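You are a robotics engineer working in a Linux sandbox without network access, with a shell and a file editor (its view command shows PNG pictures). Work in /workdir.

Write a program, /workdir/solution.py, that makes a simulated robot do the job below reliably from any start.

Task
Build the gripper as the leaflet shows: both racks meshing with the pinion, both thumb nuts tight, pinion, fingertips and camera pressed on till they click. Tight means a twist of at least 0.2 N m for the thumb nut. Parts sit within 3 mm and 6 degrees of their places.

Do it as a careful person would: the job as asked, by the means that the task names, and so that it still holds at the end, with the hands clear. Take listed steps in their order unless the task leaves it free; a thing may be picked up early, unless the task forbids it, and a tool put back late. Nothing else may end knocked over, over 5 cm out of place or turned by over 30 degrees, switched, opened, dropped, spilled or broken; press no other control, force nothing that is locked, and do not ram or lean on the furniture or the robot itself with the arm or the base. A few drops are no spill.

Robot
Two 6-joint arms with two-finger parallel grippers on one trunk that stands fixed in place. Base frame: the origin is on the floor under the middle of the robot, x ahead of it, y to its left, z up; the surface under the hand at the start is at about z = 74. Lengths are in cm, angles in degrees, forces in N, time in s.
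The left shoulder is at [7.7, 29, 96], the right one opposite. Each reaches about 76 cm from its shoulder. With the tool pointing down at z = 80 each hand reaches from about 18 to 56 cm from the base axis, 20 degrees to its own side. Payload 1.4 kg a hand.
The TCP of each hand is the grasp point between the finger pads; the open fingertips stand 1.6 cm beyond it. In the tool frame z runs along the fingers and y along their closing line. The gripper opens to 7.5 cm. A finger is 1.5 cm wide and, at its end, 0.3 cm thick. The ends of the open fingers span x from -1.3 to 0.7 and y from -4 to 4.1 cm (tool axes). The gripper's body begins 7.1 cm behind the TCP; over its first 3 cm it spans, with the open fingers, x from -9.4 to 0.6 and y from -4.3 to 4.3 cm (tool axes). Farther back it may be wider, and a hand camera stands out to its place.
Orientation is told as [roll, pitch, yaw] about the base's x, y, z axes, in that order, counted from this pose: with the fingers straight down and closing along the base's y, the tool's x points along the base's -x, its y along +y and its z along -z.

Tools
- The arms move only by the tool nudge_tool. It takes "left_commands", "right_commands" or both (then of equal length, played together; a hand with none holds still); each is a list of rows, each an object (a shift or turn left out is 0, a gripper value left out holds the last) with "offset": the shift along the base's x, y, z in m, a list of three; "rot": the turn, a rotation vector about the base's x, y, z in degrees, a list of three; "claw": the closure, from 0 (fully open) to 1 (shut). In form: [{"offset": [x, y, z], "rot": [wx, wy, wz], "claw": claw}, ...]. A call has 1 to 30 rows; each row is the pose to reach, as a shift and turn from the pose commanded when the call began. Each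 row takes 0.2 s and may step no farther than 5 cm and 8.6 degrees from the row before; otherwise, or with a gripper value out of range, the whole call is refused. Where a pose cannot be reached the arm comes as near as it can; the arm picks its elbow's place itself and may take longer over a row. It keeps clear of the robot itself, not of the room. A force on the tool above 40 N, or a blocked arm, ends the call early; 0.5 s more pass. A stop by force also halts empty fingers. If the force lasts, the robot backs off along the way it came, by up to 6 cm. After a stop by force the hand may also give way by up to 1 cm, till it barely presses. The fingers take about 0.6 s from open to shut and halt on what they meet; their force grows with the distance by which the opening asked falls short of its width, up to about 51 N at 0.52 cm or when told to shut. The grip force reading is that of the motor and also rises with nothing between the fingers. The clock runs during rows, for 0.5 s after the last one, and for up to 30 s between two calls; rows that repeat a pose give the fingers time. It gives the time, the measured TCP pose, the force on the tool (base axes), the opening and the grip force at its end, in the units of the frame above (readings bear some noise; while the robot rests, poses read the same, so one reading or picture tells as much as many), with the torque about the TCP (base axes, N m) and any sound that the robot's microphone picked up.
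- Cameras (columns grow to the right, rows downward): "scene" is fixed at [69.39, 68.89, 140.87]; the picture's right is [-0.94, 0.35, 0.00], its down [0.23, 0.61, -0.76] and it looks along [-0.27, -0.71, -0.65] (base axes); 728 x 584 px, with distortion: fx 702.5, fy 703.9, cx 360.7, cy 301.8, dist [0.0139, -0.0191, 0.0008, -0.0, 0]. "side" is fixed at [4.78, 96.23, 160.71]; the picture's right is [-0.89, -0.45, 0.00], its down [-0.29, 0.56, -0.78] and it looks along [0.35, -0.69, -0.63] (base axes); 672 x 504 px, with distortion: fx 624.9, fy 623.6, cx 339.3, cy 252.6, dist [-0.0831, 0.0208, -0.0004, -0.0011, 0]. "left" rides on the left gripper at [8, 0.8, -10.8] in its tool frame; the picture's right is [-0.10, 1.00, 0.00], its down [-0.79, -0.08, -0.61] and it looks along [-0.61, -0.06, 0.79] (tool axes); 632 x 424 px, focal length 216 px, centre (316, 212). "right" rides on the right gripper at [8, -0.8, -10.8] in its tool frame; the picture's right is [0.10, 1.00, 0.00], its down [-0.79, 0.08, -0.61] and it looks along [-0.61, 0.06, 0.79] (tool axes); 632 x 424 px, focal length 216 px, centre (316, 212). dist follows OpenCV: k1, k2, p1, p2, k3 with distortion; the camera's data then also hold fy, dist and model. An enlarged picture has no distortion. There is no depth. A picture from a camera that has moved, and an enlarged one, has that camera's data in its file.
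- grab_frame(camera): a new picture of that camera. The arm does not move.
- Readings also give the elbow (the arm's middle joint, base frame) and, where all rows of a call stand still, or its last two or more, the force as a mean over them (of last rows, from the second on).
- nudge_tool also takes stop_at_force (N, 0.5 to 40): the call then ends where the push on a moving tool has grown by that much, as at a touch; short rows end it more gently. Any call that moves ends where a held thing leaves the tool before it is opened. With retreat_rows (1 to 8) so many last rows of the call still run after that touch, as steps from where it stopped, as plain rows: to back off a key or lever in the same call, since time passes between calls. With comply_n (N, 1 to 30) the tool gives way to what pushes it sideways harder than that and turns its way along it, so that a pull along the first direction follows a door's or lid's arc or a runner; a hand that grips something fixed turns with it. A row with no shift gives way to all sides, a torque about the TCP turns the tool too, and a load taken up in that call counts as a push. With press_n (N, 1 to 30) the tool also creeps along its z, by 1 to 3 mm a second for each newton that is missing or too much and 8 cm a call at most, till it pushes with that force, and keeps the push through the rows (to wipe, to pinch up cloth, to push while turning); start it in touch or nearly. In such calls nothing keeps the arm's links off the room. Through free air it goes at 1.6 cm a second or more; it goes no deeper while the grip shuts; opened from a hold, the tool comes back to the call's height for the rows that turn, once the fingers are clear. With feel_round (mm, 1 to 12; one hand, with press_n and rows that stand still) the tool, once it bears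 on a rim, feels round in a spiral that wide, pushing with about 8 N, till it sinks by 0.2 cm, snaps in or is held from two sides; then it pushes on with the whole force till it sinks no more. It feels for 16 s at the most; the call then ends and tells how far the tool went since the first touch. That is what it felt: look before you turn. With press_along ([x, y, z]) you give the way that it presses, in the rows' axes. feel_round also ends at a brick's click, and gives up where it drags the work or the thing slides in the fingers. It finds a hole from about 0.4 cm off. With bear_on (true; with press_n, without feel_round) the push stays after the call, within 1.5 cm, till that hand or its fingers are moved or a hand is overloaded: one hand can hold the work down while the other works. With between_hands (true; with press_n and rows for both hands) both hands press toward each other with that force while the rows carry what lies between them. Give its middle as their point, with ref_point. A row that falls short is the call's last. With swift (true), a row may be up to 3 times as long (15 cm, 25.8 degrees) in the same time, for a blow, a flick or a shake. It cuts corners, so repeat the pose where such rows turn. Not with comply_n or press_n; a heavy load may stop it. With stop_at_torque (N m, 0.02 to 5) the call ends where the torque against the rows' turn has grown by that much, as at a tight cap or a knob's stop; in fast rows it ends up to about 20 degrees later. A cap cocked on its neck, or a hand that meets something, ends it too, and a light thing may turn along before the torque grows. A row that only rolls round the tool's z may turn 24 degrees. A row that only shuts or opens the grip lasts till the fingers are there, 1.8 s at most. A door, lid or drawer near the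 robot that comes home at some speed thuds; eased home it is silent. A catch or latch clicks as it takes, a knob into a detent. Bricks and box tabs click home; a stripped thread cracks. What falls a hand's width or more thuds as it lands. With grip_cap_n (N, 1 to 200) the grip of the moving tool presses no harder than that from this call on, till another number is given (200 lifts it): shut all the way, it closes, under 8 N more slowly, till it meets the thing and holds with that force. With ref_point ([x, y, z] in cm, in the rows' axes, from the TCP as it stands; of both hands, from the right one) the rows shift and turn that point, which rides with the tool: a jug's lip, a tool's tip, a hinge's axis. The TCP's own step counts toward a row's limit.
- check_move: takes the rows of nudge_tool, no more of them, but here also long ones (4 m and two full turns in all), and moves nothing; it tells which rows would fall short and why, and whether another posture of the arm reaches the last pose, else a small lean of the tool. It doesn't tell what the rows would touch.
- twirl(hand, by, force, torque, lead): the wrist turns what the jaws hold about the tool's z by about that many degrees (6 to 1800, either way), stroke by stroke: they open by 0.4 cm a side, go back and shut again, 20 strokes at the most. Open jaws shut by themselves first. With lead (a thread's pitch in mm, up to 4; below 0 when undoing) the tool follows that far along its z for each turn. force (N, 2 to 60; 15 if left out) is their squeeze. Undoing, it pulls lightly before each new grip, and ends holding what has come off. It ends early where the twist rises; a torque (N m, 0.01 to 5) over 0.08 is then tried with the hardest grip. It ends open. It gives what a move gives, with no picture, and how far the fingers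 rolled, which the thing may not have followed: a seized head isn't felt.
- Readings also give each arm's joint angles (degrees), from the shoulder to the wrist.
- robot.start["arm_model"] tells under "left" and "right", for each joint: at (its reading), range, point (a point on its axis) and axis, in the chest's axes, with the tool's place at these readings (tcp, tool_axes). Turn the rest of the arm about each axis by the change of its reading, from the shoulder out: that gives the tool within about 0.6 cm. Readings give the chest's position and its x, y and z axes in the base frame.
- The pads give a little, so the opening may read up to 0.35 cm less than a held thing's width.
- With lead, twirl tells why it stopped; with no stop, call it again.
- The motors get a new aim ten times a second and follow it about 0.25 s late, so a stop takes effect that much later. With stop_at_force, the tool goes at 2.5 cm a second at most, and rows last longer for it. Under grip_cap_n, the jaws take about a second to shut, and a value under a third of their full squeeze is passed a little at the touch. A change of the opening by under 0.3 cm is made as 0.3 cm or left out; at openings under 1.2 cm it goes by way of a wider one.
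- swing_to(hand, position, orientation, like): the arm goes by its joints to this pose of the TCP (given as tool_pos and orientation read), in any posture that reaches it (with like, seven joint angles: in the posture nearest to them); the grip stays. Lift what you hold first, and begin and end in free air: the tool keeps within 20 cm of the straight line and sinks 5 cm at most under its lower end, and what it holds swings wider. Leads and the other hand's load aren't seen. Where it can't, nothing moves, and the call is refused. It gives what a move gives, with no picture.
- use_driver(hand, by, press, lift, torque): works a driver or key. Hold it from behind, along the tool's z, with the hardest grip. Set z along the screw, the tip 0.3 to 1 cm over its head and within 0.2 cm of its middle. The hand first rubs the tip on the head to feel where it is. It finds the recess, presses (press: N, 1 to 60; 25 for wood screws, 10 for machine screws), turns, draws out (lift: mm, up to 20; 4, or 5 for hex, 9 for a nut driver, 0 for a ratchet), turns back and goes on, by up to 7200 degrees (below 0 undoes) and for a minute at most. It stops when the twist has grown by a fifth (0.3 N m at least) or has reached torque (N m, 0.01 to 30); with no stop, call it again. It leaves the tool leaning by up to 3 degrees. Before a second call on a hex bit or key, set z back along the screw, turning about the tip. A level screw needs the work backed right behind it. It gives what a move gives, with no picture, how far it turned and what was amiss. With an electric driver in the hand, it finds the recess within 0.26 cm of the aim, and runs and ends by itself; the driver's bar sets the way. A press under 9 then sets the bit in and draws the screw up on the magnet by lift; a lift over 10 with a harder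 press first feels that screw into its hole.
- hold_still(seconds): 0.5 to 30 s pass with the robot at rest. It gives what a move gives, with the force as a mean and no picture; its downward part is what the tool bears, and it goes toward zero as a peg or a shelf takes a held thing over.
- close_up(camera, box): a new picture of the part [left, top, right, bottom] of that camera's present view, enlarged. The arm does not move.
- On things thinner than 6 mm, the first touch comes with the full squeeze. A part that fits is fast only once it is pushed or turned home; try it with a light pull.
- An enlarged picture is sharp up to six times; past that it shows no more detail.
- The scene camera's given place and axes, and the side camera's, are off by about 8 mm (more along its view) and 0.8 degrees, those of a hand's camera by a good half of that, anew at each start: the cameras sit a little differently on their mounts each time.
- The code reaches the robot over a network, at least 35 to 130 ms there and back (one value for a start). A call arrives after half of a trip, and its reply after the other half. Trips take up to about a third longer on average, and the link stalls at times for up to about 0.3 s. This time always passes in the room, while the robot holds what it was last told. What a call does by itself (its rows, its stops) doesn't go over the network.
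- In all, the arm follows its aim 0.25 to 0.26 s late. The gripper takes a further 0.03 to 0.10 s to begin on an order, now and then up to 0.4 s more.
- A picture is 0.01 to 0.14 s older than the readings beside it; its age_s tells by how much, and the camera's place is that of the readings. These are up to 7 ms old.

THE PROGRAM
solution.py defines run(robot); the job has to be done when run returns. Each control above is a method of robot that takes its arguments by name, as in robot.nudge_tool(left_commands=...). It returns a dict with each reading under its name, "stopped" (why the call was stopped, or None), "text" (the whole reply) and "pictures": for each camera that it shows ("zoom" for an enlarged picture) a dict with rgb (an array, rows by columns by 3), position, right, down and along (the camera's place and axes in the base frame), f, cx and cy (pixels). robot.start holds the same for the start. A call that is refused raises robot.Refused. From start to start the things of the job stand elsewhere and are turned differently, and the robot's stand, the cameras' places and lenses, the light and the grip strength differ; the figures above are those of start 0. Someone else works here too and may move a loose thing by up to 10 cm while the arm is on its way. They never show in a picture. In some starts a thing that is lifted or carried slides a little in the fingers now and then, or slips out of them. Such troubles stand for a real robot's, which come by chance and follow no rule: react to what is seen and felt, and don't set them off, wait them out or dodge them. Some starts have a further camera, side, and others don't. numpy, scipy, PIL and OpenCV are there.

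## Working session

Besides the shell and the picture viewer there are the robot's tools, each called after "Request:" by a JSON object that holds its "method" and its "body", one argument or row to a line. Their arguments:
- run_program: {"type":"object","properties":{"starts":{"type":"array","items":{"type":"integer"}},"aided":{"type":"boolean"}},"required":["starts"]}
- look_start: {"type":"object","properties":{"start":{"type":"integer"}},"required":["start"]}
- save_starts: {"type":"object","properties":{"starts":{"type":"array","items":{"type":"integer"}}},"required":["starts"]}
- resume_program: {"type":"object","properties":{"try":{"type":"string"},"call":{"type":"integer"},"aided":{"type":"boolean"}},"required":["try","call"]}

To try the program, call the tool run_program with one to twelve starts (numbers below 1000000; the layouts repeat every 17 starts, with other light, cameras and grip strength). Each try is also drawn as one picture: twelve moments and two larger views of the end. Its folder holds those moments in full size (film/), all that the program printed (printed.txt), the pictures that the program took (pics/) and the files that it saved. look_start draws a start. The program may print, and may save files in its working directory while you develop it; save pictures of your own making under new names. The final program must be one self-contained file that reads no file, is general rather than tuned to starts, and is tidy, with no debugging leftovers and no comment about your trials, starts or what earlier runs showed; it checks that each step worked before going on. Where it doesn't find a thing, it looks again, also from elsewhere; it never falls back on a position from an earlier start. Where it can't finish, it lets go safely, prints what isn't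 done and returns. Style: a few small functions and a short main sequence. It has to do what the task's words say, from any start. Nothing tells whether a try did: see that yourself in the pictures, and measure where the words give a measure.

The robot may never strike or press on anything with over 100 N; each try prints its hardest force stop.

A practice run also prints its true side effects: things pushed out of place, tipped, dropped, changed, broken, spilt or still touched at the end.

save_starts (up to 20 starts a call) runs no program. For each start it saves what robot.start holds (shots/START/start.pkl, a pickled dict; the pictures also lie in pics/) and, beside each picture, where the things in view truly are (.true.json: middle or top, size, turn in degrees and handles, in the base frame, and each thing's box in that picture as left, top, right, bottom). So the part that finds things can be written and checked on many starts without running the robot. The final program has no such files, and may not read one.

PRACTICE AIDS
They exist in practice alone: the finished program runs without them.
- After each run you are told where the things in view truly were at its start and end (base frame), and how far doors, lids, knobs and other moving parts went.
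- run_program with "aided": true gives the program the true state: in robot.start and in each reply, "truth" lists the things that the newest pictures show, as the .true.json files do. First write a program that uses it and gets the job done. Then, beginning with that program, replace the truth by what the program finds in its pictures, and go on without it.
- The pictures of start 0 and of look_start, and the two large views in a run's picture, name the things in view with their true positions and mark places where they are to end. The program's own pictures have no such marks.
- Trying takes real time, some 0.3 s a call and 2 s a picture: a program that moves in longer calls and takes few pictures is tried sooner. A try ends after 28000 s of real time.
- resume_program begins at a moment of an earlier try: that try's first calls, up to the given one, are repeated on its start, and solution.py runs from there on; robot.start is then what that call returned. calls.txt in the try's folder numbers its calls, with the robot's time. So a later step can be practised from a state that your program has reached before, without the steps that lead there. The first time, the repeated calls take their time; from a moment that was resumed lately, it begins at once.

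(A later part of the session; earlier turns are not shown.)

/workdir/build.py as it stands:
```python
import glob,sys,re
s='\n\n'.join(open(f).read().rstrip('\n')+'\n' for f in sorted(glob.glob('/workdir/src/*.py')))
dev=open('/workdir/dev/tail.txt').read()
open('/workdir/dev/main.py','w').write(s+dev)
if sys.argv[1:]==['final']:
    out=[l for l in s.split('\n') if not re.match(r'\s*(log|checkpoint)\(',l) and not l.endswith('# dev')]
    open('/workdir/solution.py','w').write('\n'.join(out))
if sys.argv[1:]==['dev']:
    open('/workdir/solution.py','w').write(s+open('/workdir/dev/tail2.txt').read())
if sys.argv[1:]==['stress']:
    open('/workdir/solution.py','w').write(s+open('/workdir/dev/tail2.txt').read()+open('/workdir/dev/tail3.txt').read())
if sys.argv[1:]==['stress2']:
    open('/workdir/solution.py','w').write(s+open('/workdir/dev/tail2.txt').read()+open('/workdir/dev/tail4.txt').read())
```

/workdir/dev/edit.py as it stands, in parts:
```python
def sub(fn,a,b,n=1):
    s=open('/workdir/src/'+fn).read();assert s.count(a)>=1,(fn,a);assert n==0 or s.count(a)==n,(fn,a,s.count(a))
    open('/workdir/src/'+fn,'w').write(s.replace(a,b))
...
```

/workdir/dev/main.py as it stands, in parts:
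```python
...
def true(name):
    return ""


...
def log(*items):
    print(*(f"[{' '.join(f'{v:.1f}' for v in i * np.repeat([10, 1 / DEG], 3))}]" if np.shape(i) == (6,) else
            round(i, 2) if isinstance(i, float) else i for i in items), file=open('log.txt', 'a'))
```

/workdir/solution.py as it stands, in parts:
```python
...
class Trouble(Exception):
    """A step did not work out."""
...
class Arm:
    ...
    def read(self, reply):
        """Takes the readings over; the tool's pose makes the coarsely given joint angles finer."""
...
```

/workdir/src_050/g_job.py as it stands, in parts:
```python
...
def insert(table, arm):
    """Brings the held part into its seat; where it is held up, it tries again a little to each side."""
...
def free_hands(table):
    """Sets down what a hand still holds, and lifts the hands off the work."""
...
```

```bash
cd /workdir && sed -n 1640,2003p solution.py
```

```text
    poses = np.array([body.T] + [pose([x, y, TABLE]) @ spin(yaw)
                                 for x, y, yaw in product(np.arange(33, 47, 2.5), np.arange(-35, 41, 2.5), range(0, 360, 20))])
    cost = np.max([awkwardness(table.arms, pose(dx * X) @ poses) for dx in (-3.5, 1)], 0)
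    cost[1:] += 1.5 + np.linalg.norm(poses[1:, :2, 3] - [37, 0], axis=1) / 40
    cramped = np.full((1, 3), np.inf)
    for k in np.argsort(cost)[:np.isfinite(cost).sum()]:
        free = k == 0 or table.mat[table.cell(apply(poses[k], body.shape.vertices))].all() and stands_free(table, body, poses[k], 2.5)
        if free and cdist(cramped, [poses[k, :3, 3]]).min() > 2.5:
            if leaves_room(table, poses[k]):
                yield poses[k]
            else:
                cramped = np.vstack([cramped, poses[k, :3, 3]])


# ---------------------------------------------------------------- the leaflet's steps

# Each part, the earlier one that it goes on (0 is the body), and its seat in that one's frame.
PITCH_RADIUS = 1.2
RACK, STUD, BACK = pose([0.41, -1.875, 2.7]), pose([5.2, 0, 3.2]), spin(180)
STEPS = [("servo", 0, pose([0, 0, 0.5])), ("pinion", 1, pose([0, 0, 3.9])), ("bearing", 2, pose([0, 0, 1.0])),
         ("rack", 0, RACK), ("rack", 0, BACK @ RACK), ("spacer", 0, STUD), ("spacer", 0, BACK @ STUD),
         ("cover", 0, pose([0, 0, 5.5])), ("nut", 0, raised(STUD, 3.58)), ("nut", 0, BACK @ raised(STUD, 3.58)),
         ("finger", 4, pose([1.79, 0, 3.45])), ("finger", 5, pose([1.79, 0, 3.45])),
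         ("tip", 11, pose([0, 1.875, 4.0])), ("tip", 12, pose([0, 1.875, 4.0])), ("camera", 0, pose([0, -3.94, 1.72]))]
# How far above its seat a part meets what guides it, and the parts that click home.
ENTRY = dict(servo=2.65, pinion=0.42, bearing=0.8, rack=0.82, spacer=4.3, cover=2.0, nut=0.72, finger=1.35, tip=2.0, camera=1.1)
CLICKS = ("pinion", "tip", "camera")
# How far outside of its seat a part comes down, to pass the pinion or the cover.
DETOUR = dict(rack=0.6, camera=2.0)
# How far above its seat a part is caught by its chamfer or its teeth, so that a sideways shove centres it.
CAUGHT = dict(pinion=0.36, rack=0.62, camera=1.0)


# ---------------------------------------------------------------- taking and leaving parts

def opening(table, arm, thing, grasp, width):
    """How wide the hand has room to open round the part."""
    return min(width + next((spare for spare in (1.8, 1.2) if fits(table, arm, thing, thing.T, grasp, width, spare)), 0.7), OPEN)


def pick(table, arm, thing, grasp, width):
    """Looks at the part on the way down, and takes it."""
    table.make_way(arm)
    table.trying = arm, thing.T @ grasp
    top = thing.top - apply(thing.T @ grasp, 1.55 * Z)[2]
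    hover = arm.above(thing.T @ grasp, top + 3.0)
    outward = arm.lookout(hover, thing.middle)
    arm.opening = opening(table, arm, thing, grasp, width)
    table.travel(arm, pose(outward * X) @ hover)
    table.loose.remove(thing)
    table.lost = thing.middle
    locate(table, arm, thing, 1.5)
    if outward > 1:
        table.travel(arm, arm.above(thing.T @ grasp, top + 2.5))
    arm.line(arm.above(thing.T @ grasp, top + 0.6), 0.7)
    if not arm.lookout(arm.tool(), thing.middle):
        locate(table, arm, thing, 0.5)
    arm.line(thing.T @ grasp, 0.5)
    arm.settle(thing.T @ grasp)
    arm.open_to(0)
    T = inv(arm.tool()) @ thing.T
    arm.held = Thing(thing.name, pose([0, -(T @ grasp)[1, 3], 0]) @ T, width=width)
    if holding(arm):
        arm.rise(3.5)
        if outward := arm.lookout(arm.tool(), apply(arm.tool(), arm.held.middle)):
            table.travel(arm, pose(outward * X) @ arm.tool())
    check_hold(arm)


def let_go(table, arm):
    """Opens the hand and rises clear of the part; gives the part as it was left."""
    thing = Thing(arm.held.name, arm.tool() @ arm.held.T)
    arm.open_to(opening(table, arm, thing, inv(arm.held.T), arm.held.width))
    arm.held, table.lost = None, thing.middle
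    arm.rise(thing.top - apply(arm.tool(), 1.55 * Z)[2] + 2.5)
    return thing


def put_down(table, arm, goal):
    """Sets the held part on the table; gives it as it stands there."""
    table.travel(arm, arm.above(goal @ inv(arm.held.T), 2.5))
    with suppress(Trouble):
        check_hold(arm)
    if not holding(arm):
        raise Trouble(f"the {arm.held.name} is not in the hand")
    arm.line(raised(goal @ inv(arm.held.T), -0.4), 0.5)
    thing = let_go(table, arm)
    return Thing(thing.name, pose((thing.middle - apply(goal, thing.shape.middle)) * [1, 1, 0]) @ goal)


def pick_anyhow(table, thing):
    """Takes a part that lies badly, only to set it down elsewhere; it may turn as the fingers close."""
    arm, grasp, width = any_grasp(table, thing)
    with suppress(Trouble):
        pick(table, arm, thing, grasp, width)
    if arm.held and arm.gap > 0.4:
        arm.held.width = arm.gap + 0.15


def fetch(table, name, goal):
    """Takes a part of this kind, by way of the table if need be, so that it can go to the goal; gives the arm."""
    parts = [thing for thing in table.loose if thing.name == name]
    if not parts:
        raise Trouble(f"the {name} is not to be found")
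    thing = min(parts, key=lambda thing: np.linalg.norm(thing.middle - goal[:3, 3]))
    for _ in range(6):
        try:
            arm, thing.T, grasp, width, place, last = plan(table, thing, goal)
        except Trouble:
            pick_anyhow(table, thing)
            raise
        pick(table, arm, thing, grasp, width)
        table.trying = arm, place @ grasp
        if last:
            arm.held.T = arm.held.T @ inv(place) @ goal
            return arm
        thing = put_down(table, arm, place)
        table.loose.append(thing)
    raise Trouble(f"the {name} cannot be held as its seat needs")


# ---------------------------------------------------------------- building parts in

def detour(table):
    """The shift from over the next part's seat to where it passes the parts that are built in."""
    return pose(-DETOUR.get(STEPS[len(table.built) - 1][0], 0) * table.seat()[:3, 1])


def line_up(table, arm, shift):
    """Brings the held part by sight to where the shoulder alone will lower it to its shifted seat; gives the way left."""
    held = arm.held
    lever = 0 if TURNS.get(held.name) == 24 else held.shape.radius
    for look in range(7):
        mouth = shift @ table.seat()
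        _, beside, tilt = arm.miss(held.T, mouth, lever)
        gap = (arm.tool() @ held.T)[2, 3] - mouth[2, 3]
        if gap > 1.3 or beside > 0.45 or tilt > 3 * DEG:
            if gap < 1:
                arm.rise(1.5 - gap)
            goal = mouth @ inv(held.T)
            if held.name in DETOUR and gap > 1.3:
                for height in (gap + 0.3, 0.65) if look else (0.65,):
                    arm.line(raised(detour(table) @ goal, height), 1.0)
            arc = arm.jacobian(arm.solve(goal))[:3, 1]
            goal = pose(arc / arc[2] * 0.65) @ goal
            arm.line(goal, 1.0)
            if look > 1:
                arm.settle(goal)
        elif gap < 0.18:
            arm.dip(gap - 0.55)
        elif beside > 0.035 + 0.007 * look:
            arm.trim(held.T, mouth, lever)
        else:
            return gap
        sight(table, arm)
    return (arm.tool() @ held.T)[2, 3] - (shift @ table.seat())[2, 3]


def shove(table, name, off):
    """The sideways force that centres a part which is caught at the mouth of its seat; else none."""
    across = table.body[:3, 1]
    way = -across * (across @ off[:3]) if name == "rack" else -off[:3] * [1, 1, 0]
    caught = name in CAUGHT and off[2] < CAUGHT[name] and 0.05 < np.linalg.norm(way) < 0.5
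    return unit(way) * min(1.2 + 13 * np.linalg.norm(way), 4) * caught


def sink(table, arm, height):
    """Takes the part down from this height for as long as it gives way or is in line; gives where it ends, 0 if home."""
    held = arm.held
    clicks = held.name in CLICKS
    forces = [19, 25, 30] if clicks else [5, 5, 8] if held.name == "rack" else [5, 8]
    while "snap" not in arm.sounds or not clicks:
        off = sight(table, arm)
        if off[2] < (0.6 if held.name == "spacer" else 0.17) and not clicks:
            break
        aside = shove(table, held.name, off)
        if 0.4 < off[2] < height - 0.25 and not aside.any():
            arm.line(raised(table.seat(), -0.15) @ inv(held.T), 0.6)
        elif forces and (aside.any() or np.hypot(*off[:2]) < (0.2 if off[2] < ENTRY[held.name] - 0.25 else 0.1)):
            arm.press((arm.tool() @ held.T)[:3, 3], forces.pop(0), aside)
        else:
            return max(off[2], 0.01)
        height = off[2]
    return 0


def insert(table, arm):
    """Brings the held part into its seat; where it is held up, it tries again a little to each side."""
    held, arm.sounds = arm.held, ""
    height = entry = ENTRY[held.name]
    for x, y in [(0, 0), (0, 0), (1, 0), (-1, 0), (0, 1), (0, -1), (0, 0)]:
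        aside = table.body[:3, :2] @ (x, y)
        if height > entry - 0.7:
            arm.dip(line_up(table, arm, pose(0.06 * aside + entry * Z)) + 0.55)
            height = entry
        else:
            arm.rise(0.6)
            arm.line(pose(0.2 * aside - 0.15 * Z) @ table.seat() @ inv(held.T), 0.6)
        height = sink(table, arm, height)
        if height == 0:
            return
    raise Trouble(f"the {held.name} does not go home")


def leave(table, arm):
    """Lets go of the part in its seat, and makes sure that it sits there."""
    name, seat, k = arm.held.name, inv(table.body) @ table.seat(), len(table.built)
    let_go(table, arm)
    table.built.append((name, seat))
    pictures = [find_body(table, arm), *side_picture(table, arm)]
    pictures[0] = arm.look(apply(table.body @ seat, SHAPES[name].vertices))
    at, score = refit(table, pictures, k, [0.2, 0.2, 0.2, 0.03, 0.03, 0.1])
    if name not in CLICKS and (score < 0.3 or np.linalg.norm(change(seat, at)[:3]) > 0.25):
        table.built.pop()
        table.loose += [Thing(name, table.body @ at)] * (score > 0.35)
        raise Trouble(f"the {name} does not sit in its place")
    if name in PLAY:
        table.built[k] = name, refit(table, pictures, k)[0]


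# ---------------------------------------------------------------- tightening the thumb nuts

# A nut's height in the body when it is down, and the pitch of its thread.
NUT_DOWN, PITCH = 6.15, 0.1
# The twists (N m, beyond what free turning takes) that show a tight nut: alone, and with the body turning along.
FIRM, STIFF = 0.27, 0.22


def stroke(table, arm, k, usual):
    """Turns the k-th part, a nut, piece by piece till it feels firm; gives the angle turned and the twist after each piece.

    The hand presses the body on the table meanwhile, so that it stays.
    """
    arm.open_to(0)
    if abs(arm.gap - 2.4) > 0.3:
        raise Trouble("the nut is not between the fingers")
    axis, twists, nut = arm.tool()[:3, 3], [], table.built[k][1]
    piece = 15 if nut[2, 3] < NUT_DOWN + 0.1 else 30
    path = np.array([q + arm.load(q, axis, -14 * Z) for q in arm.round_about(arm.tool(), axis, -STROKE, 7.6)])
    arm.play(np.linspace(arm.q, path[0], 4)[1:])
    for rows in np.split(path[1:], STROKE // piece):
        arm.play(rows)
        twists.append(arm.reply[arm.side + "_torque"][2])
        table.built[k] = "nut", raised(nut, -min(PITCH * piece * len(twists) / 360, nut[2, 3] - NUT_DOWN))
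        if twists[-1] > usual + FIRM or len(twists) > 1 and min(twists[-2:]) > usual + STIFF:
            break
    arm.rest()
    arm.open_to(3.6)
    return piece * len(twists), twists


def screw_down(table, k):
    """Turns the k-th part, a thumb nut, till it is down and tight."""
    nut = table.built[k][1]
    cost = stroke_strain(table.arms, table.body @ nut)
    if cost.min() == np.inf:
        raise Trouble("the nut is out of reach")
    a, heading = np.unravel_index(cost.argmin(), cost.shape)
    arm, hold = table.arms[a], raised(nut, NUT_DOWN - nut[2, 3]) @ tool_pose(NUT_GRIP * Z, HEADINGS[heading])
    table.make_way(arm)
    arm.opening = 4.0
    table.travel(arm, raised(table.body @ hold, 3))
    for height in (1.9, 0):
        find_body(table, arm, 1.0)
        start = raised(level(table.body) @ hold, height)
        arm.line(start, 0.6)
        arm.settle(start)
    for _ in range(24):
        usual, before = np.median(table.free_twists), table.body
        turn, twists = stroke(table, arm, k, usual)
        arm.follow(arm.round_about(start, start[:3, 3], -turn, 20)[::-1], 2.8, swift=True)
        find_body(table, arm, 1.0, [before @ nut @ spin(-a) @ inv(nut) for a in (7, 14, 21, 28) if turn < STROKE or twists[-1] > usual + STIFF])
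        if twists[-1] > usual + (STIFF if change(before, table.body)[5] < -5 * DEG else FIRM):
            arm.rise(3.5)
            if table.built[k][1][2, 3] > NUT_DOWN + 0.2:
                raise Trouble("the nut jams before it is down")
            return
        table.free_twists += twists
        start = level(table.body) @ hold
        arm.settle(start)
    raise Trouble("the nut does not get tight")


# ---------------------------------------------------------------- the job

def place_body(table):
    """Stands the body where the hands can work on it from above."""
    body = next((thing for thing in table.loose if thing.name == "body"), None)
    if body is None:
        raise Trouble("the body is not to be found")
    for goal in islice(work_places(table, body), 6):
        if np.all(goal == body.T):
            break
        try:
            plan(table, body, goal)
        except Trouble:
            continue
        table.loose.append(body := put_down(table, fetch(table, "body", goal), goal))
        break
    table.loose.remove(body)
    table.body = body.T


def build_in(table):
    """Brings the leaflet's next part to its seat."""
    name = STEPS[len(table.built) - 1][0]
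    arm = fetch(table, name, table.seat())
    table.travel(arm, arm.above(detour(table) @ table.seat() @ inv(arm.held.T), ENTRY[name] + 2.5))
    arm.anchor()
    check_hold(arm)
    find_body(table, arm, 1.5)
    post_helper(table, arm, ENTRY[name] + 0.4)
    sight(table, arm)
    insert(table, arm)
    leave(table, arm)


def free_hands(table):
    """Sets down what a hand still holds, and lifts the hands off the work."""
    for arm in table.arms:
        arm.rest()
        if holding(arm):
            arm.rise(5)
            table.make_way(arm)
            put_down(table, arm, spare_place(table, arm))
        elif arm is not table.helper and arm.tool()[2, 3] < TABLE + 16:
            if arm.opening == 0:
                arm.open_to(max(arm.gap, arm.held.width if arm.held else 0) + 0.8)
            arm.rise(4)
        if arm.held:
            table.lost, arm.held = arm.tool()[:3, 3], None
    table.make_way()


def persist(table, step, *details):
    """Tries a step again after trouble, with free hands and after looking for what has got lost."""
    for attempt in range(10):
        try:
            if attempt:
                free_hands(table)
            if attempt and step is not survey:
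                search(table, attempt > 2)
            return step(table, *details)
        except Trouble as trouble:
            table.shunned += [table.trying] * (table.trying is not None)
            table.trying, cause = None, trouble
    raise cause


def run(robot):
    table, done = Table([Arm(robot, side) for side in ("left", "right")]), 0
    try:
        persist(table, survey)
        persist(table, place_body)
        for name, _, _ in STEPS:
            persist(table, build_in)
            if name == "nut":
                for k in reversed([k for k, (part, _) in enumerate(table.built) if part == "nut"]):
                    persist(table, screw_down, k)
            done += 1
    except Trouble as trouble:
        print(f"Not done, since {trouble}:", ", ".join(name for name, _, _ in STEPS[done:]))
    with suppress(Trouble):
        free_hands(table)
```

```bash
cd /workdir && grep -n "trial" src/*.py && grep -n -A22 "^def persist" src/g_job.py && grep -n -A22 "^def run" src/g_job.py && cat dev/edit.py
```

```text
src/f_plan.py:224:    trial = Table(table.arms)
src/f_plan.py:228:            trial.body = pose(2 * unit(way)) @ T
src/f_plan.py:229:            if thing.name == name and np.linalg.norm(way) < 28 and not can_take(trial, thing) and can_take(Table(table.arms), thing):
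src/f_plan.py:231:        trial.body = T
src/f_plan.py:232:        trial.built.append((name, inv(T) @ trial.seat()))
313:def persist(table, step, *details):
314-    """Tries a step again after trouble, with free hands and after looking for what has got lost."""
315-    for attempt in range(10):
316-        try:
317-            if attempt:
318-                free_hands(table)
319-            if attempt and step is not survey:
320-                search(table, attempt > 2)
321-            return step(table, *details)
322-        except Trouble as trouble:
323-            log("TROUBLE", trouble, true(None))
324-            table.shunned += [table.trying] * (table.trying is not None)
325-            table.trying, cause = None, trouble
326-    raise cause
327-
328-
329-def run(robot):
330-    table, done = Table([Arm(robot, side) for side in ("left", "right")]), 0
331-    try:
332-        persist(table, survey)
333-        persist(table, place_body)
334-        for name, _, _ in STEPS:
335-            checkpoint("begin")
329:def run(robot):
330-    table, done = Table([Arm(robot, side) for side in ("left", "right")]), 0
331-    try:
332-        persist(table, survey)
333-        persist(table, place_body)
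334-        for name, _, _ in STEPS:
335-            checkpoint("begin")
336-            persist(table, build_in)
337-            if name == "nut":
338-                checkpoint("screw")
339-                for k in reversed([k for k, (part, _) in enumerate(table.built) if part == "nut"]):
340-                    persist(table, screw_down, k)
341-            done += 1
342-    except Trouble as trouble:
343-        print(f"Not done, since {trouble}:", ", ".join(name for name, _, _ in STEPS[done:]))
344-    with suppress(Trouble):
345-        free_hands(table)
def sub(fn,a,b,n=1):
    s=open('/workdir/src/'+fn).read();assert s.count(a)>=1,(fn,a);assert n==0 or s.count(a)==n,(fn,a,s.count(a))
    open('/workdir/src/'+fn,'w').write(s.replace(a,b))
def between(fn,a,b,new):
    s=open('/workdir/src/'+fn).read();i=s.index(a);j=s.index(b,i) if b else len(s)
    open('/workdir/src/'+fn,'w').write(s[:i]+new+s[j:])
```

```bash
cd /workdir && sed -i 's/\btrial\b/future/g' src/f_plan.py && python3 - <<'E'
import sys; sys.path.insert(0,'dev')
from edit import *
sub('g_job.py','''        except Trouble as trouble:
            log("TROUBLE", trouble, true(None))''','''        except (Trouble, table.arms[0].robot.Refused) as trouble:
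            log("TROUBLE", trouble, true(None))''')
sub('g_job.py','''    raise cause
''','''    raise Trouble(cause)
''')
sub('g_job.py','''    with suppress(Trouble):
        free_hands(table)''','''    with suppress(Trouble, robot.Refused):
        free_hands(table)''')
E
python3 build.py final && python3 -c "
import ast;ast.parse(open('solution.py').read());import solution;print('ok')" && tail -38 solution.py && grep -n "future" solution.py && rm -rf src_050 && cp -r src src_050 && cp solution.py final050.py
```

```text
ok
            if arm.opening == 0:
                arm.open_to(max(arm.gap, arm.held.width if arm.held else 0) + 0.8)
            arm.rise(4)
        if arm.held:
            table.lost, arm.held = arm.tool()[:3, 3], None
    table.make_way()


def persist(table, step, *details):
    """Tries a step again after trouble, with free hands and after looking for what has got lost."""
    for attempt in range(10):
        try:
            if attempt:
                free_hands(table)
            if attempt and step is not survey:
                search(table, attempt > 2)
            return step(table, *details)
        except (Trouble, table.arms[0].robot.Refused) as trouble:
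            table.shunned += [table.trying] * (table.trying is not None)
            table.trying, cause = None, trouble
    raise Trouble(cause)


def run(robot):
    table, done = Table([Arm(robot, side) for side in ("left", "right")]), 0
    try:
        persist(table, survey)
        persist(table, place_body)
        for name, _, _ in STEPS:
            persist(table, build_in)
            if name == "nut":
                for k in reversed([k for k, (part, _) in enumerate(table.built) if part == "nut"]):
                    persist(table, screw_down, k)
            done += 1
    except Trouble as trouble:
        print(f"Not done, since {trouble}:", ", ".join(name for name, _, _ in STEPS[done:]))
    with suppress(Trouble, robot.Refused):
        free_hands(table)
1626:    future = Table(table.arms)
1630:            future.body = pose(2 * unit(way)) @ T
1631:            if thing.name == name and np.linalg.norm(way) < 28 and not can_take(future, thing) and can_take(Table(table.arms), thing):
1633:        future.body = T
1634:        future.built.append((name, inv(T) @ future.seat()))
```

Request:
{"method": "run_program", "body": {
  "starts": [126,127,128,129,130,131,132,133,134,135,136,137]
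}}

```text
start 126: the program ran to its end; ended at 2101 s after 1462 calls; force stops 0; side effects: none; picture: runs/050_start126/film.png
truly, at the start (base frame, cm): gripper body middle [39.0, 20.5, 77.8], turned 119.0 degrees; servo middle [28.2, 40.9, 76.2], turned 92.0 degrees; ball bearing middle [27.2, 31.7, 75.5], turned -65.0 degrees; cover plate middle [36.2, 6.9, 75.7], turned -2.0 degrees; gear rack middle [46.7, 39.1, 76.4], turned 62.0 degrees; black spacer middle [38.5, 45.3, 75.1], turned -174.0 degrees; gripper finger middle [54.9, 15.6, 77.0], turned -87.0 degrees; gear rack middle [56.4, 37.1, 76.4], turned -87.0 degrees; black spacer middle [49.8, 23.1, 75.1], turned -166.0 degrees; gripper finger middle [57.1, -8.0, 77.0], turned -55.0 degrees; brass pinion middle [40.1, 53.4, 74.9], turned 79.0 degrees; thumb nut middle [23.3, 23.2, 74.6], turned -121.0 degrees; rubber fingertip middle [39.9, -11.5, 74.7], turned -160.0 degrees; thumb nut middle [21.5, 18.0, 74.6], turned 17.0 degrees; rubber fingertip middle [31.5, -7.1, 74.7], turned -28.0 degrees; wrist camera middle [46.1, 31.9, 74.8], turned 101.0 degrees
truly, at the end (base frame, cm): gripper body middle [37.4, 17.9, 77.8], turned 171.0 degrees; servo middle [36.2, 17.1, 76.7], turned 171.0 degrees; ball bearing middle [37.2, 16.9, 79.7], turned 110.0 degrees; cover plate middle [37.3, 17.0, 79.8], turned -10.0 degrees; gear rack middle [37.0, 18.8, 79.1], turned -9.0 degrees; black spacer middle [42.3, 16.1, 78.3], turned -179.0 degrees; gripper finger middle [35.0, 18.3, 83.2], turned -9.0 degrees; gear rack middle [37.2, 15.2, 79.1], turned 171.0 degrees; black spacer middle [32.1, 17.8, 78.3], turned 50.0 degrees; gripper finger middle [39.1, 15.7, 83.2], turned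 171.0 degrees; brass pinion middle [37.2, 16.9, 79.3], turned 13.0 degrees; thumb nut middle [32.1, 17.8, 80.8], turned -1.0 degrees; rubber fingertip middle [39.2, 16.6, 85.4], turned -9.0 degrees; thumb nut middle [42.3, 16.1, 80.8], turned 160.0 degrees; rubber fingertip middle [34.9, 17.5, 85.4], turned -9.0 degrees; wrist camera middle [37.9, 20.9, 77.4], turned -10.0 degrees

start 127: the program ran to its end; ended at 2197 s after 1544 calls; force stops 0; side effects: none; picture: runs/050_start127/film.png
truly, at the start (base frame, cm): gripper body middle [37.3, 6.3, 77.8], turned 4.0 degrees; servo middle [27.3, 41.9, 76.2], turned -148.0 degrees; ball bearing middle [36.4, 27.1, 75.5], turned -89.0 degrees; cover plate middle [34.9, -5.3, 75.7], turned -28.0 degrees; gear rack middle [44.6, 34.0, 76.4], turned 119.0 degrees; black spacer middle [43.9, 28.3, 75.1], turned 85.0 degrees; gripper finger middle [49.1, 19.6, 77.0], turned 173.0 degrees; gear rack middle [30.6, 17.2, 76.4], turned -115.0 degrees; black spacer middle [59.5, 41.2, 75.1], turned 173.0 degrees; gripper finger middle [31.0, -16.3, 77.0], turned -160.0 degrees; brass pinion middle [44.2, 20.6, 74.9], turned -44.0 degrees; thumb nut middle [49.9, -26.1, 74.6], turned 84.0 degrees; rubber fingertip middle [34.8, -27.2, 74.7], turned -103.0 degrees; thumb nut middle [53.1, -8.0, 74.6], turned 50.0 degrees; rubber fingertip middle [47.8, -13.5, 74.7], turned 111.0 degrees; wrist camera middle [38.6, 17.4, 74.8], turned 110.0 degrees
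truly, at the end (base frame, cm): gripper body middle [37.6, 8.0, 77.8], turned 22.0 degrees; servo middle [38.2, 9.2, 76.7], turned 22.0 degrees; ball bearing middle [37.2, 8.8, 79.7], turned -99.0 degrees; cover plate middle [37.2, 8.8, 79.8], turned 22.0 degrees; gear rack middle [36.2, 10.3, 79.1], turned 22.0 degrees; black spacer middle [42.1, 10.8, 78.3], turned 62.0 degrees; gripper finger middle [39.5, 8.9, 83.2], turned -157.0 degrees; gear rack middle [38.2, 7.4, 79.1], turned -157.0 degrees; black spacer middle [32.5, 6.9, 78.3], turned 119.0 degrees; gripper finger middle [34.8, 8.8, 83.2], turned 22.0 degrees; brass pinion middle [37.3, 8.8, 79.3], turned -24.0 degrees; thumb nut middle [32.5, 6.9, 80.8], turned 16.0 degrees; rubber fingertip middle [35.1, 8.0, 85.4], turned 22.0 degrees; thumb nut middle [42.1, 10.8, 80.8], turned 117.0 degrees; rubber fingertip middle [39.2, 9.7, 85.4], turned 22.0 degrees; wrist camera middle [38.8, 5.2, 77.4], turned -158.0 degrees

start 128: the program ran to its end; ended at 2218 s after 1559 calls; force stops 0; side effects: none; picture: runs/050_start128/film.png
truly, at the start (base frame, cm): gripper body middle [45.5, 14.4, 77.8], turned -66.0 degrees; servo middle [55.7, 9.8, 76.2], turned 82.0 degrees; ball bearing middle [28.3, 25.4, 75.5], turned -97.0 degrees; cover plate middle [50.8, -3.9, 75.7], turned 11.0 degrees; gear rack middle [59.8, 44.0, 76.4], turned -14.0 degrees; black spacer middle [49.9, 40.7, 75.1], turned 94.0 degrees; gripper finger middle [52.8, -12.9, 77.0], turned -50.0 degrees; gear rack middle [34.8, 43.3, 76.4], turned -109.0 degrees; black spacer middle [43.6, 25.1, 75.1], turned 40.0 degrees; gripper finger middle [63.6, 8.4, 77.0], turned 155.0 degrees; brass pinion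 middle [29.9, 37.5, 74.9], turned 115.0 degrees; thumb nut middle [39.2, -21.8, 74.6], turned 129.0 degrees; rubber fingertip middle [34.2, 29.1, 74.7], turned -159.0 degrees; thumb nut middle [35.7, 22.8, 74.6], turned -27.0 degrees; rubber fingertip middle [32.9, 1.7, 74.7], turned -91.0 degrees; wrist camera middle [49.4, 36.1, 74.8], turned 179.0 degrees
truly, at the end (base frame, cm): gripper body middle [37.1, 12.3, 77.8], turned -179.0 degrees; servo middle [36.1, 11.3, 76.7], turned -179.0 degrees; ball bearing middle [37.1, 11.4, 79.7], turned 100.0 degrees; cover plate middle [37.1, 11.4, 79.8], turned 1.0 degrees; gear rack middle [37.5, 9.6, 79.1], turned -178.0 degrees; black spacer middle [42.3, 11.4, 78.3], turned 97.0 degrees; gripper finger middle [39.2, 10.6, 83.2], turned -178.0 degrees; gear rack middle [36.6, 13.1, 79.1], turned 1.0 degrees; black spacer middle [32.0, 11.3, 78.3], turned -97.0 degrees; gripper finger middle [34.8, 12.3, 83.2], turned 1.0 degrees; brass pinion middle [37.1, 11.3, 79.3], turned -44.0 degrees; thumb nut middle [42.4, 11.4, 80.8], turned 61.0 degrees; rubber fingertip middle [39.2, 11.4, 85.4], turned -179.0 degrees; thumb nut middle [32.0, 11.2, 80.8], turned -69.0 degrees; rubber fingertip middle [34.8, 11.4, 85.4], turned -179.0 degrees; wrist camera middle [37.1, 15.3, 77.4], turned 2.0 degrees

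start 129: the program ran to its end; ended at 2231 s after 1538 calls; force stops 0; side effects: none; picture: runs/050_start129/film.png
truly, at the start (base frame, cm): gripper body middle [32.2, 25.4, 77.8], turned -71.0 degrees; servo middle [50.2, 50.8, 76.2], turned -139.0 degrees; ball bearing middle [22.8, 31.1, 75.5], turned -110.0 degrees; cover plate middle [40.3, 3.6, 75.7], turned 6.0 degrees; gear rack middle [28.6, 49.4, 76.4], turned 83.0 degrees; black spacer middle [24.1, 57.7, 75.1], turned -144.0 degrees; gripper finger middle [57.6, 2.7, 77.0], turned -30.0 degrees; gear rack middle [48.4, 31.2, 76.4], turned 40.0 degrees; black spacer middle [17.5, 16.0, 75.1], turned -112.0 degrees; gripper finger middle [29.5, 4.5, 77.0], turned 173.0 degrees; brass pinion middle [22.4, 11.6, 74.9], turned 79.0 degrees; thumb nut middle [38.7, 14.8, 74.6], turned 175.0 degrees; rubber fingertip middle [20.3, -1.3, 74.7], turned 109.0 degrees; thumb nut middle [55.1, -2.6, 74.6], turned 112.0 degrees; rubber fingertip middle [24.6, -4.1, 74.7], turned -149.0 degrees; wrist camera middle [46.1, 41.3, 74.8], turned 98.0 degrees
truly, at the end (base frame, cm): gripper body middle [34.5, -10.1, 77.8], turned 19.0 degrees; servo middle [35.1, -8.9, 76.7], turned 19.0 degrees; ball bearing middle [34.2, -9.3, 79.7], turned 11.0 degrees; cover plate middle [34.2, -9.2, 79.8], turned 19.0 degrees; gear rack middle [33.2, -7.8, 79.1], turned 18.0 degrees; black spacer middle [29.3, -10.9, 78.3], turned -1.0 degrees; gripper finger middle [31.8, -9.2, 83.2], turned 18.0 degrees; gear rack middle [35.1, -10.7, 79.1], turned -162.0 degrees; black spacer middle [39.1, -7.5, 78.3], turned -162.0 degrees; gripper finger middle [36.6, -9.4, 83.2], turned -162.0 degrees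; brass pinion middle [34.2, -9.2, 79.3], turned 19.0 degrees; thumb nut middle [29.3, -10.9, 80.8], turned 108.0 degrees; rubber fingertip middle [32.0, -10.0, 85.4], turned 18.0 degrees; thumb nut middle [39.1, -7.5, 80.8], turned 86.0 degrees; rubber fingertip middle [36.4, -8.6, 85.4], turned 18.0 degrees; wrist camera middle [35.5, -12.9, 77.4], turned -161.0 degrees

start 130: the program ran to its end; ended at 2709 s after 2014 calls; force stops 0; side effects: none; picture: runs/050_start130/film.png
truly, at the start (base frame, cm): gripper body middle [60.9, 4.2, 77.8], turned 1.0 degrees; servo middle [67.4, -5.6, 76.2], turned -29.0 degrees; ball bearing middle [50.0, 13.0, 75.5], turned -61.0 degrees; cover plate middle [52.6, -15.1, 75.7], turned 35.0 degrees; gear rack middle [35.8, 13.9, 76.4], turned 40.0 degrees; black spacer middle [50.0, 17.9, 75.1], turned 148.0 degrees; gripper finger middle [40.7, -35.9, 77.0], turned -144.0 degrees; gear rack middle [52.0, 30.3, 76.4], turned 16.0 degrees; black spacer middle [36.7, 26.6, 75.1], turned 67.0 degrees; gripper finger middle [67.4, -24.3, 77.0], turned -116.0 degrees; brass pinion middle [45.4, 7.3, 74.9], turned 170.0 degrees; thumb nut middle [62.9, -41.4, 74.6], turned 105.0 degrees; rubber fingertip middle [45.0, -28.4, 74.7], turned -149.0 degrees; thumb nut middle [32.3, -15.3, 74.6], turned 88.0 degrees; rubber fingertip middle [48.3, 2.4, 74.7], turned -108.0 degrees; wrist camera middle [40.4, -9.9, 74.8], turned -3.0 degrees
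truly, at the end (base frame, cm): gripper body middle [35.5, -23.2, 77.8], turned -142.0 degrees; servo middle [35.2, -24.5, 76.7], turned -142.0 degrees; ball bearing middle [36.0, -23.9, 79.7], turned 162.0 degrees; cover plate middle [36.1, -23.8, 79.8], turned 38.0 degrees; gear rack middle [34.5, -22.9, 79.1], turned 38.0 degrees; gripper finger middle [33.6, -24.6, 83.2], turned 38.0 degrees; gear rack middle [37.4, -25.0, 79.1], turned -141.0 degrees; black spacer middle [40.1, -20.7, 78.3], turned 106.0 degrees; gripper finger middle [38.2, -23.3, 83.2], turned -139.0 degrees; brass pinion middle [36.0, -23.9, 79.3], turned 62.0 degrees; thumb nut middle [40.1, -20.7, 80.8], turned 99.0 degrees; rubber fingertip middle [34.1, -25.3, 85.4], turned -141.0 degrees; thumb nut middle [32.0, -27.1, 80.8], turned -32.0 degrees; rubber fingertip middle [37.6, -22.6, 85.4], turned -139.0 degrees; wrist camera middle [33.6, -20.8, 77.4], turned 38.0 degrees

start 131: the program ran to its end; ended at 2367 s after 1699 calls; force stops 0; side effects: none; picture: runs/050_start131/film.png
truly, at the start (base frame, cm): gripper body middle [47.0, 14.3, 77.8], turned -103.0 degrees; servo middle [50.1, 2.9, 76.2], turned 3.0 degrees; ball bearing middle [51.3, 26.4, 75.5], turned -129.0 degrees; cover plate middle [43.2, -4.7, 75.7], turned 15.0 degrees; gear rack middle [63.5, 27.2, 76.4], turned -146.0 degrees; black spacer middle [45.6, 26.7, 75.1], turned -96.0 degrees; gripper finger middle [60.4, -16.2, 77.0], turned -115.0 degrees; gear rack middle [52.7, 41.1, 76.4], turned 88.0 degrees; black spacer middle [64.3, 38.0, 75.1], turned -102.0 degrees; gripper finger middle [57.0, 9.1, 77.0], turned 75.0 degrees; brass pinion middle [34.8, 35.4, 74.9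], turned -8.0 degrees; thumb nut middle [54.3, -4.9, 74.6], turned -159.0 degrees; rubber fingertip middle [29.7, -14.6, 74.7], turned 62.0 degrees; thumb nut middle [38.1, 19.7, 74.6], turned -83.0 degrees; rubber fingertip middle [61.9, -24.5, 74.7], turned -132.0 degrees; wrist camera middle [29.1, 16.7, 74.8], turned 65.0 degrees
truly, at the end (base frame, cm): gripper body middle [46.8, 14.8, 77.8], turned -105.0 degrees; servo middle [47.4, 13.6, 76.7], turned -104.0 degrees; ball bearing middle [47.7, 14.6, 79.7], turned 125.0 degrees; cover plate middle [47.6, 14.6, 79.8], turned -105.0 degrees; gear rack middle [45.9, 14.6, 79.1], turned 75.0 degrees; black spacer middle [46.4, 9.6, 78.3], turned 160.0 degrees; gripper finger middle [48.9, 16.5, 83.2], turned -104.0 degrees; gear rack middle [49.4, 14.6, 79.1], turned -104.0 degrees; black spacer middle [49.1, 19.6, 78.3], turned -115.0 degrees; gripper finger middle [46.2, 12.7, 83.2], turned 75.0 degrees; brass pinion middle [47.7, 14.6, 79.3], turned -14.0 degrees; thumb nut middle [49.0, 19.6, 80.8], turned -148.0 degrees; rubber fingertip middle [47.0, 12.5, 85.4], turned -106.0 degrees; thumb nut middle [46.4, 9.6, 80.8], turned 154.0 degrees; rubber fingertip middle [48.1, 16.7, 85.4], turned 77.0 degrees; wrist camera middle [43.9, 15.6, 77.4], turned 75.0 degrees

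start 132: the program ran to its end; ended at 2262 s after 1450 calls; force stops 0; side effects: none; picture: runs/050_start132/film.png
truly, at the start (base frame, cm): gripper body middle [53.5, 33.5, 77.8], turned 110.0 degrees; servo middle [25.5, 25.1, 76.2], turned 70.0 degrees; ball bearing middle [39.8, 21.7, 75.5], turned -77.0 degrees; cover plate middle [47.8, -6.3, 75.7], turned -31.0 degrees; gear rack middle [46.3, 15.4, 76.4], turned -87.0 degrees; black spacer middle [27.5, 40.2, 75.1], turned 74.0 degrees; gripper finger middle [44.5, -21.6, 77.0], turned -172.0 degrees; gear rack middle [31.3, 29.6, 76.4], turned -94.0 degrees; black spacer middle [34.8, 16.1, 75.1], turned -83.0 degrees; gripper finger middle [36.5, -27.0, 77.0], turned 78.0 degrees; brass pinion middle [48.5, 3.6, 74.9], turned 6.0 degrees; thumb nut middle [31.4, 3.9, 74.6], turned -174.0 degrees; rubber fingertip middle [29.2, -23.2, 74.7], turned 151.0 degrees; thumb nut middle [36.1, 8.0, 74.6], turned 99.0 degrees; rubber fingertip middle [25.6, -9.1, 74.7], turned -152.0 degrees; wrist camera middle [22.0, 4.2, 74.8], turned 40.0 degrees
truly, at the end (base frame, cm): gripper body middle [32.3, -34.7, 77.8], turned -26.0 degrees; servo middle [33.6, -34.3, 76.7], turned -26.0 degrees; ball bearing middle [32.7, -33.9, 79.7], turned -103.0 degrees; cover plate middle [32.7, -33.8, 79.8], turned -26.0 degrees; gear rack middle [32.3, -35.6, 79.1], turned 154.0 degrees; black spacer middle [28.0, -31.6, 78.3], turned -72.0 degrees; gripper finger middle [31.0, -32.1, 83.2], turned -27.0 degrees; gear rack middle [33.0, -32.1, 79.1], turned -26.0 degrees; black spacer middle [37.4, -36.1, 78.3], turned -18.0 degrees; gripper finger middle [34.2, -35.6, 83.2], turned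 155.0 degrees; brass pinion middle [32.7, -33.9, 79.3], turned -26.0 degrees; thumb nut middle [37.4, -36.1, 80.8], turned -171.0 degrees; rubber fingertip middle [34.6, -34.8, 85.4], turned -25.0 degrees; thumb nut middle [28.1, -31.6, 80.8], turned -1.0 degrees; rubber fingertip middle [30.6, -32.9, 85.4], turned -27.0 degrees; wrist camera middle [31.0, -37.4, 77.4], turned 156.0 degrees

start 133: the program ran to its end; ended at 2419 s after 1689 calls; force stops 0; side effects: none; picture: runs/050_start133/film.png
truly, at the start (base frame, cm): gripper body middle [49.6, 21.1, 77.8], turned -97.0 degrees; servo middle [62.0, 17.7, 76.2], turned 172.0 degrees; ball bearing middle [33.5, 28.3, 75.5], turned -87.0 degrees; cover plate middle [48.7, 8.9, 75.7], turned -1.0 degrees; gear rack middle [58.6, 39.6, 76.4], turned -168.0 degrees; black spacer middle [47.3, 52.2, 75.1], turned 34.0 degrees; gripper finger middle [67.8, -8.8, 77.0], turned 169.0 degrees; gear rack middle [36.4, 43.5, 76.4], turned 22.0 degrees; black spacer middle [36.5, 34.2, 75.1], turned 104.0 degrees; gripper finger middle [55.8, -2.8, 77.0], turned -23.0 degrees; brass pinion middle [41.3, 23.4, 74.9], turned -145.0 degrees; thumb nut middle [32.2, 15.4, 74.6], turned -11.0 degrees; rubber fingertip middle [62.9, 1.7, 74.7], turned -107.0 degrees; thumb nut middle [59.7, 27.3, 74.6], turned -57.0 degrees; rubber fingertip middle [43.6, -15.6, 74.7], turned -33.0 degrees; wrist camera middle [43.1, 47.9, 74.8], turned 57.0 degrees
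truly, at the end (base frame, cm): gripper body middle [38.0, -1.4, 77.8], turned 138.0 degrees; servo middle [36.6, -1.5, 76.7], turned 139.0 degrees; ball bearing middle [37.4, -2.1, 79.7], turned 122.0 degrees; cover plate middle [37.4, -2.1, 79.8], turned -42.0 degrees; gear rack middle [36.6, -3.8, 79.1], turned 138.0 degrees; black spacer middle [41.2, -5.6, 78.3], turned 156.0 degrees; gripper finger middle [38.5, -4.4, 83.2], turned 135.0 degrees; gear rack middle [38.2, -0.6, 79.1], turned -42.0 degrees; black spacer middle [33.5, 1.4, 78.3], turned -37.0 degrees; gripper finger middle [36.2, 0.0, 83.2], turned -42.0 degrees; brass pinion middle [37.4, -2.1, 79.3], turned 72.0 degrees; thumb nut middle [33.5, 1.4, 80.8], turned -48.0 degrees; rubber fingertip middle [39.1, -3.8, 85.4], turned -44.0 degrees; thumb nut middle [41.3, -5.6, 80.8], turned -49.0 degrees; rubber fingertip middle [35.6, -0.7, 85.4], turned -41.0 degrees; wrist camera middle [40.0, 0.8, 77.4], turned -41.0 degrees

start 134: the program ran to its end; ended at 1989 s after 1483 calls; force stops 0; side effects: none; picture: runs/050_start134/film.png
truly, at the start (base frame, cm): gripper body middle [56.9, 15.0, 77.8], turned 0.0 degrees; servo middle [59.2, 23.8, 76.2], turned -37.0 degrees; ball bearing middle [37.8, 31.1, 75.5], turned -107.0 degrees; cover plate middle [62.1, 3.2, 75.7], turned 14.0 degrees; gear rack middle [34.5, 25.0, 76.4], turned -172.0 degrees; black spacer middle [66.2, 30.2, 75.1], turned -98.0 degrees; gripper finger middle [57.5, -21.2, 77.0], turned 57.0 degrees; gear rack middle [47.8, 25.5, 76.4], turned 27.0 degrees; black spacer middle [35.8, 36.2, 75.1], turned -138.0 degrees; gripper finger middle [56.2, -8.3, 77.0], turned 98.0 degrees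; brass pinion middle [32.8, 6.3, 74.9], turned 44.0 degrees; thumb nut middle [38.4, 13.3, 74.6], turned 24.0 degrees; rubber fingertip middle [43.1, 0.6, 74.7], turned 102.0 degrees; thumb nut middle [48.2, -9.7, 74.6], turned 166.0 degrees; rubber fingertip middle [49.7, -18.3, 74.7], turned 95.0 degrees; wrist camera middle [44.1, 36.3, 74.8], turned 74.0 degrees
truly, at the end (base frame, cm): gripper body middle [34.7, -9.3, 77.8], turned 39.0 degrees; servo middle [34.8, -8.0, 76.7], turned 39.0 degrees; ball bearing middle [34.1, -8.7, 79.7], turned 85.0 degrees; cover plate middle [34.0, -8.6, 79.8], turned 40.0 degrees; gear rack middle [35.4, -9.8, 79.1], turned -140.0 degrees; black spacer middle [30.1, -11.9, 78.3], turned 178.0 degrees; gripper finger middle [31.7, -9.4, 83.2], turned 39.0 degrees; gear rack middle [32.6, -7.6, 79.1], turned 40.0 degrees; black spacer middle [38.1, -5.3, 78.3], turned -84.0 degrees; gripper finger middle [36.2, -7.9, 83.2], turned -140.0 degrees; brass pinion middle [34.1, -8.6, 79.3], turned 107.0 degrees; thumb nut middle [30.1, -11.9, 80.8], turned -13.0 degrees; rubber fingertip middle [35.7, -7.3, 85.4], turned -140.0 degrees; thumb nut middle [38.1, -5.3, 80.8], turned -132.0 degrees; rubber fingertip middle [32.3, -10.1, 85.4], turned -141.0 degrees; wrist camera middle [36.6, -11.7, 77.4], turned -140.0 degrees

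start 135: the program ran to its end; ended at 2436 s after 1749 calls; force stops 0; side effects: none; picture: runs/050_start135/film.png
truly, at the start (base frame, cm): gripper body middle [39.9, 4.9, 77.8], turned 7.0 degrees; servo middle [52.8, 12.6, 76.2], turned -10.0 degrees; ball bearing middle [21.1, 10.5, 75.5], turned -73.0 degrees; cover plate middle [43.7, -9.4, 75.7], turned -13.0 degrees; gear rack middle [32.1, 29.3, 76.4], turned -52.0 degrees; black spacer middle [48.8, 27.4, 75.1], turned 114.0 degrees; gripper finger middle [37.0, -39.6, 77.0], turned 16.0 degrees; gear rack middle [41.5, 15.8, 76.4], turned -122.0 degrees; black spacer middle [58.3, 35.4, 75.1], turned 132.0 degrees; gripper finger middle [27.6, -4.8, 77.0], turned 115.0 degrees; brass pinion middle [53.2, 6.2, 74.9], turned -73.0 degrees; thumb nut middle [21.5, 16.1, 74.6], turned -28.0 degrees; rubber fingertip middle [28.9, 14.6, 74.7], turned 94.0 degrees; thumb nut middle [34.2, 13.4, 74.6], turned 71.0 degrees; rubber fingertip middle [48.1, -30.7, 74.7], turned 129.0 degrees; wrist camera middle [42.0, 23.7, 74.8], turned -105.0 degrees
truly, at the end (base frame, cm): gripper body middle [31.8, -18.8, 77.8], turned -25.0 degrees; servo middle [33.0, -18.4, 76.7], turned -25.0 degrees; ball bearing middle [32.1, -18.0, 79.7], turned -162.0 degrees; cover plate middle [32.1, -18.0, 79.8], turned -25.0 degrees; gear rack middle [32.4, -16.2, 79.1], turned -24.0 degrees; black spacer middle [36.8, -20.2, 78.3], turned 88.0 degrees; gripper finger middle [30.4, -16.2, 83.2], turned -26.0 degrees; gear rack middle [31.7, -19.7, 79.1], turned 155.0 degrees; black spacer middle [27.4, -15.8, 78.3], turned 110.0 degrees; gripper finger middle [33.6, -19.7, 83.2], turned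 156.0 degrees; brass pinion middle [32.1, -18.0, 79.3], turned 42.0 degrees; thumb nut middle [27.4, -15.8, 80.8], turned -91.0 degrees; rubber fingertip middle [30.0, -17.0, 85.4], turned 154.0 degrees; thumb nut middle [36.9, -20.2, 80.8], turned -5.0 degrees; rubber fingertip middle [34.0, -18.9, 85.4], turned -24.0 degrees; wrist camera middle [30.5, -21.6, 77.4], turned 155.0 degrees

start 136: the program ran to its end; ended at 2348 s after 1561 calls; force stops 0; side effects: none; picture: runs/050_start136/film.png
truly, at the start (base frame, cm): gripper body middle [48.7, 13.6, 77.8], turned -6.0 degrees; servo middle [28.4, 26.9, 76.2], turned 175.0 degrees; ball bearing middle [43.9, 23.8, 75.5], turned -61.0 degrees; cover plate middle [42.3, -5.3, 75.7], turned 12.0 degrees; gear rack middle [62.2, 8.8, 76.4], turned 173.0 degrees; black spacer middle [62.6, 23.6, 75.1], turned 83.0 degrees; gripper finger middle [44.4, -17.9, 77.0], turned 67.0 degrees; gear rack middle [38.5, 37.7, 76.4], turned 85.0 degrees; black spacer middle [48.1, 28.9, 75.1], turned -94.0 degrees; gripper finger middle [56.6, -5.5, 77.0], turned 88.0 degrees; brass pinion middle [32.0, 0.2, 74.9], turned -159.0 degrees; thumb nut middle [34.0, 10.2, 74.6], turned -147.0 degrees; rubber fingertip middle [37.2, -14.3, 74.7], turned -119.0 degrees; thumb nut middle [63.0, -6.7, 74.6], turned 66.0 degrees; rubber fingertip middle [47.9, -31.1, 74.7], turned -46.0 degrees; wrist camera middle [38.3, 20.6, 74.8], turned 76.0 degrees
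truly, at the end (base frame, cm): gripper body middle [36.7, -24.2, 77.8], turned -19.0 degrees; servo middle [37.9, -23.6, 76.7], turned -18.0 degrees; ball bearing middle [37.0, -23.3, 79.7], turned -80.0 degrees; cover plate middle [37.0, -23.3, 79.8], turned -19.0 degrees; gear rack middle [36.8, -25.1, 79.1], turned 161.0 degrees; black spacer middle [41.9, -24.9, 78.3], turned -28.0 degrees; gripper finger middle [38.7, -24.9, 83.2], turned 162.0 degrees; gear rack middle [37.1, -21.5, 79.1], turned -18.0 degrees; black spacer middle [32.1, -21.6, 78.3], turned -102.0 degrees; gripper finger middle [35.1, -21.8, 83.2], turned -19.0 degrees; brass pinion middle [37.0, -23.3, 79.3], turned -153.0 degrees; thumb nut middle [32.1, -21.6, 80.8], turned -43.0 degrees; rubber fingertip middle [38.9, -24.0, 85.4], turned -18.0 degrees; thumb nut middle [42.0, -24.9, 80.8], turned 93.0 degrees; rubber fingertip middle [34.8, -22.6, 85.4], turned -18.0 degrees; wrist camera middle [35.8, -27.0, 77.4], turned 161.0 degrees

start 137: the program ran to its end; ended at 2129 s after 1538 calls; force stops 0; side effects: none; picture: runs/050_start137/film.png
truly, at the start (base frame, cm): gripper body middle [42.8, 17.0, 77.8], turned -23.0 degrees; servo middle [57.5, 26.6, 76.2], turned -172.0 degrees; ball bearing middle [39.0, 35.4, 75.5], turned -63.0 degrees; cover plate middle [44.3, 2.2, 75.7], turned 10.0 degrees; gear rack middle [52.0, 33.6, 76.4], turned -144.0 degrees; black spacer middle [31.4, 4.0, 75.1], turned -82.0 degrees; gripper finger middle [50.6, -13.6, 77.0], turned -89.0 degrees; gear rack middle [27.7, 25.5, 76.4], turned -65.0 degrees; black spacer middle [53.9, 45.4, 75.1], turned -179.0 degrees; gripper finger middle [56.6, 11.3,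 77.0], turned -57.0 degrees; brass pinion middle [49.5, 42.4, 74.9], turned -126.0 degrees; thumb nut middle [51.6, -8.4, 74.6], turned 66.0 degrees; rubber fingertip middle [40.1, -6.1, 74.7], turned -31.0 degrees; thumb nut middle [32.1, 18.8, 74.6], turned 87.0 degrees; rubber fingertip middle [62.5, -4.7, 74.7], turned -56.0 degrees; wrist camera middle [58.5, 35.1, 74.8], turned 56.0 degrees
truly, at the end (base frame, cm): gripper body middle [41.0, 18.8, 77.8], turned -33.0 degrees; servo middle [42.3, 19.0, 76.7], turned -33.0 degrees; ball bearing middle [41.5, 19.6, 79.7], turned -91.0 degrees; cover plate middle [41.5, 19.6, 79.8], turned -32.0 degrees; gear rack middle [42.0, 21.3, 79.1], turned -32.0 degrees; black spacer middle [45.9, 16.8, 78.3], turned -110.0 degrees; gripper finger middle [40.0, 21.5, 83.2], turned -34.0 degrees; gear rack middle [40.9, 17.9, 79.1], turned 147.0 degrees; black spacer middle [37.2, 22.4, 78.3], turned -44.0 degrees; gripper finger middle [42.8, 17.7, 83.2], turned 148.0 degrees; brass pinion middle [41.5, 19.6, 79.3], turned 170.0 degrees; thumb nut middle [37.2, 22.4, 80.8], turned 146.0 degrees; rubber fingertip middle [43.3, 18.4, 85.4], turned -33.0 degrees; thumb nut middle [45.9, 16.8, 80.8], turned 161.0 degrees; rubber fingertip middle [39.6, 20.8, 85.4], turned -34.0 degrees; wrist camera middle [39.4, 16.2, 77.4], turned 149.0 degrees
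```

```bash
cd /workdir && ls runs/050_start130 && for d in runs/050_*; do echo $d $(wc -c < $d/printed.txt); done; head -5 runs/050_start130/calls.txt | cut -c1-400; grep -c . runs/050_start130/calls.txt; grep -h -o -i -E "heard[^;]*" runs/050_start130/calls.txt | sort | uniq -c | head
```

```text
calls.txt
film
film.png
pics
printed.txt
solution.py
runs/050_start126 0
runs/050_start127 0
runs/050_start128 0
runs/050_start129 0
runs/050_start130 0
runs/050_start131 0
runs/050_start132 0
runs/050_start133 0
runs/050_start134 0
runs/050_start135 0
runs/050_start136 0
runs/050_start137 0
1 0.1 s close_up
2 0.3 s close_up
3 6.7 s nudge_tool
4 10.3 s nudge_tool
5 10.4 s grab_frame
2014
```

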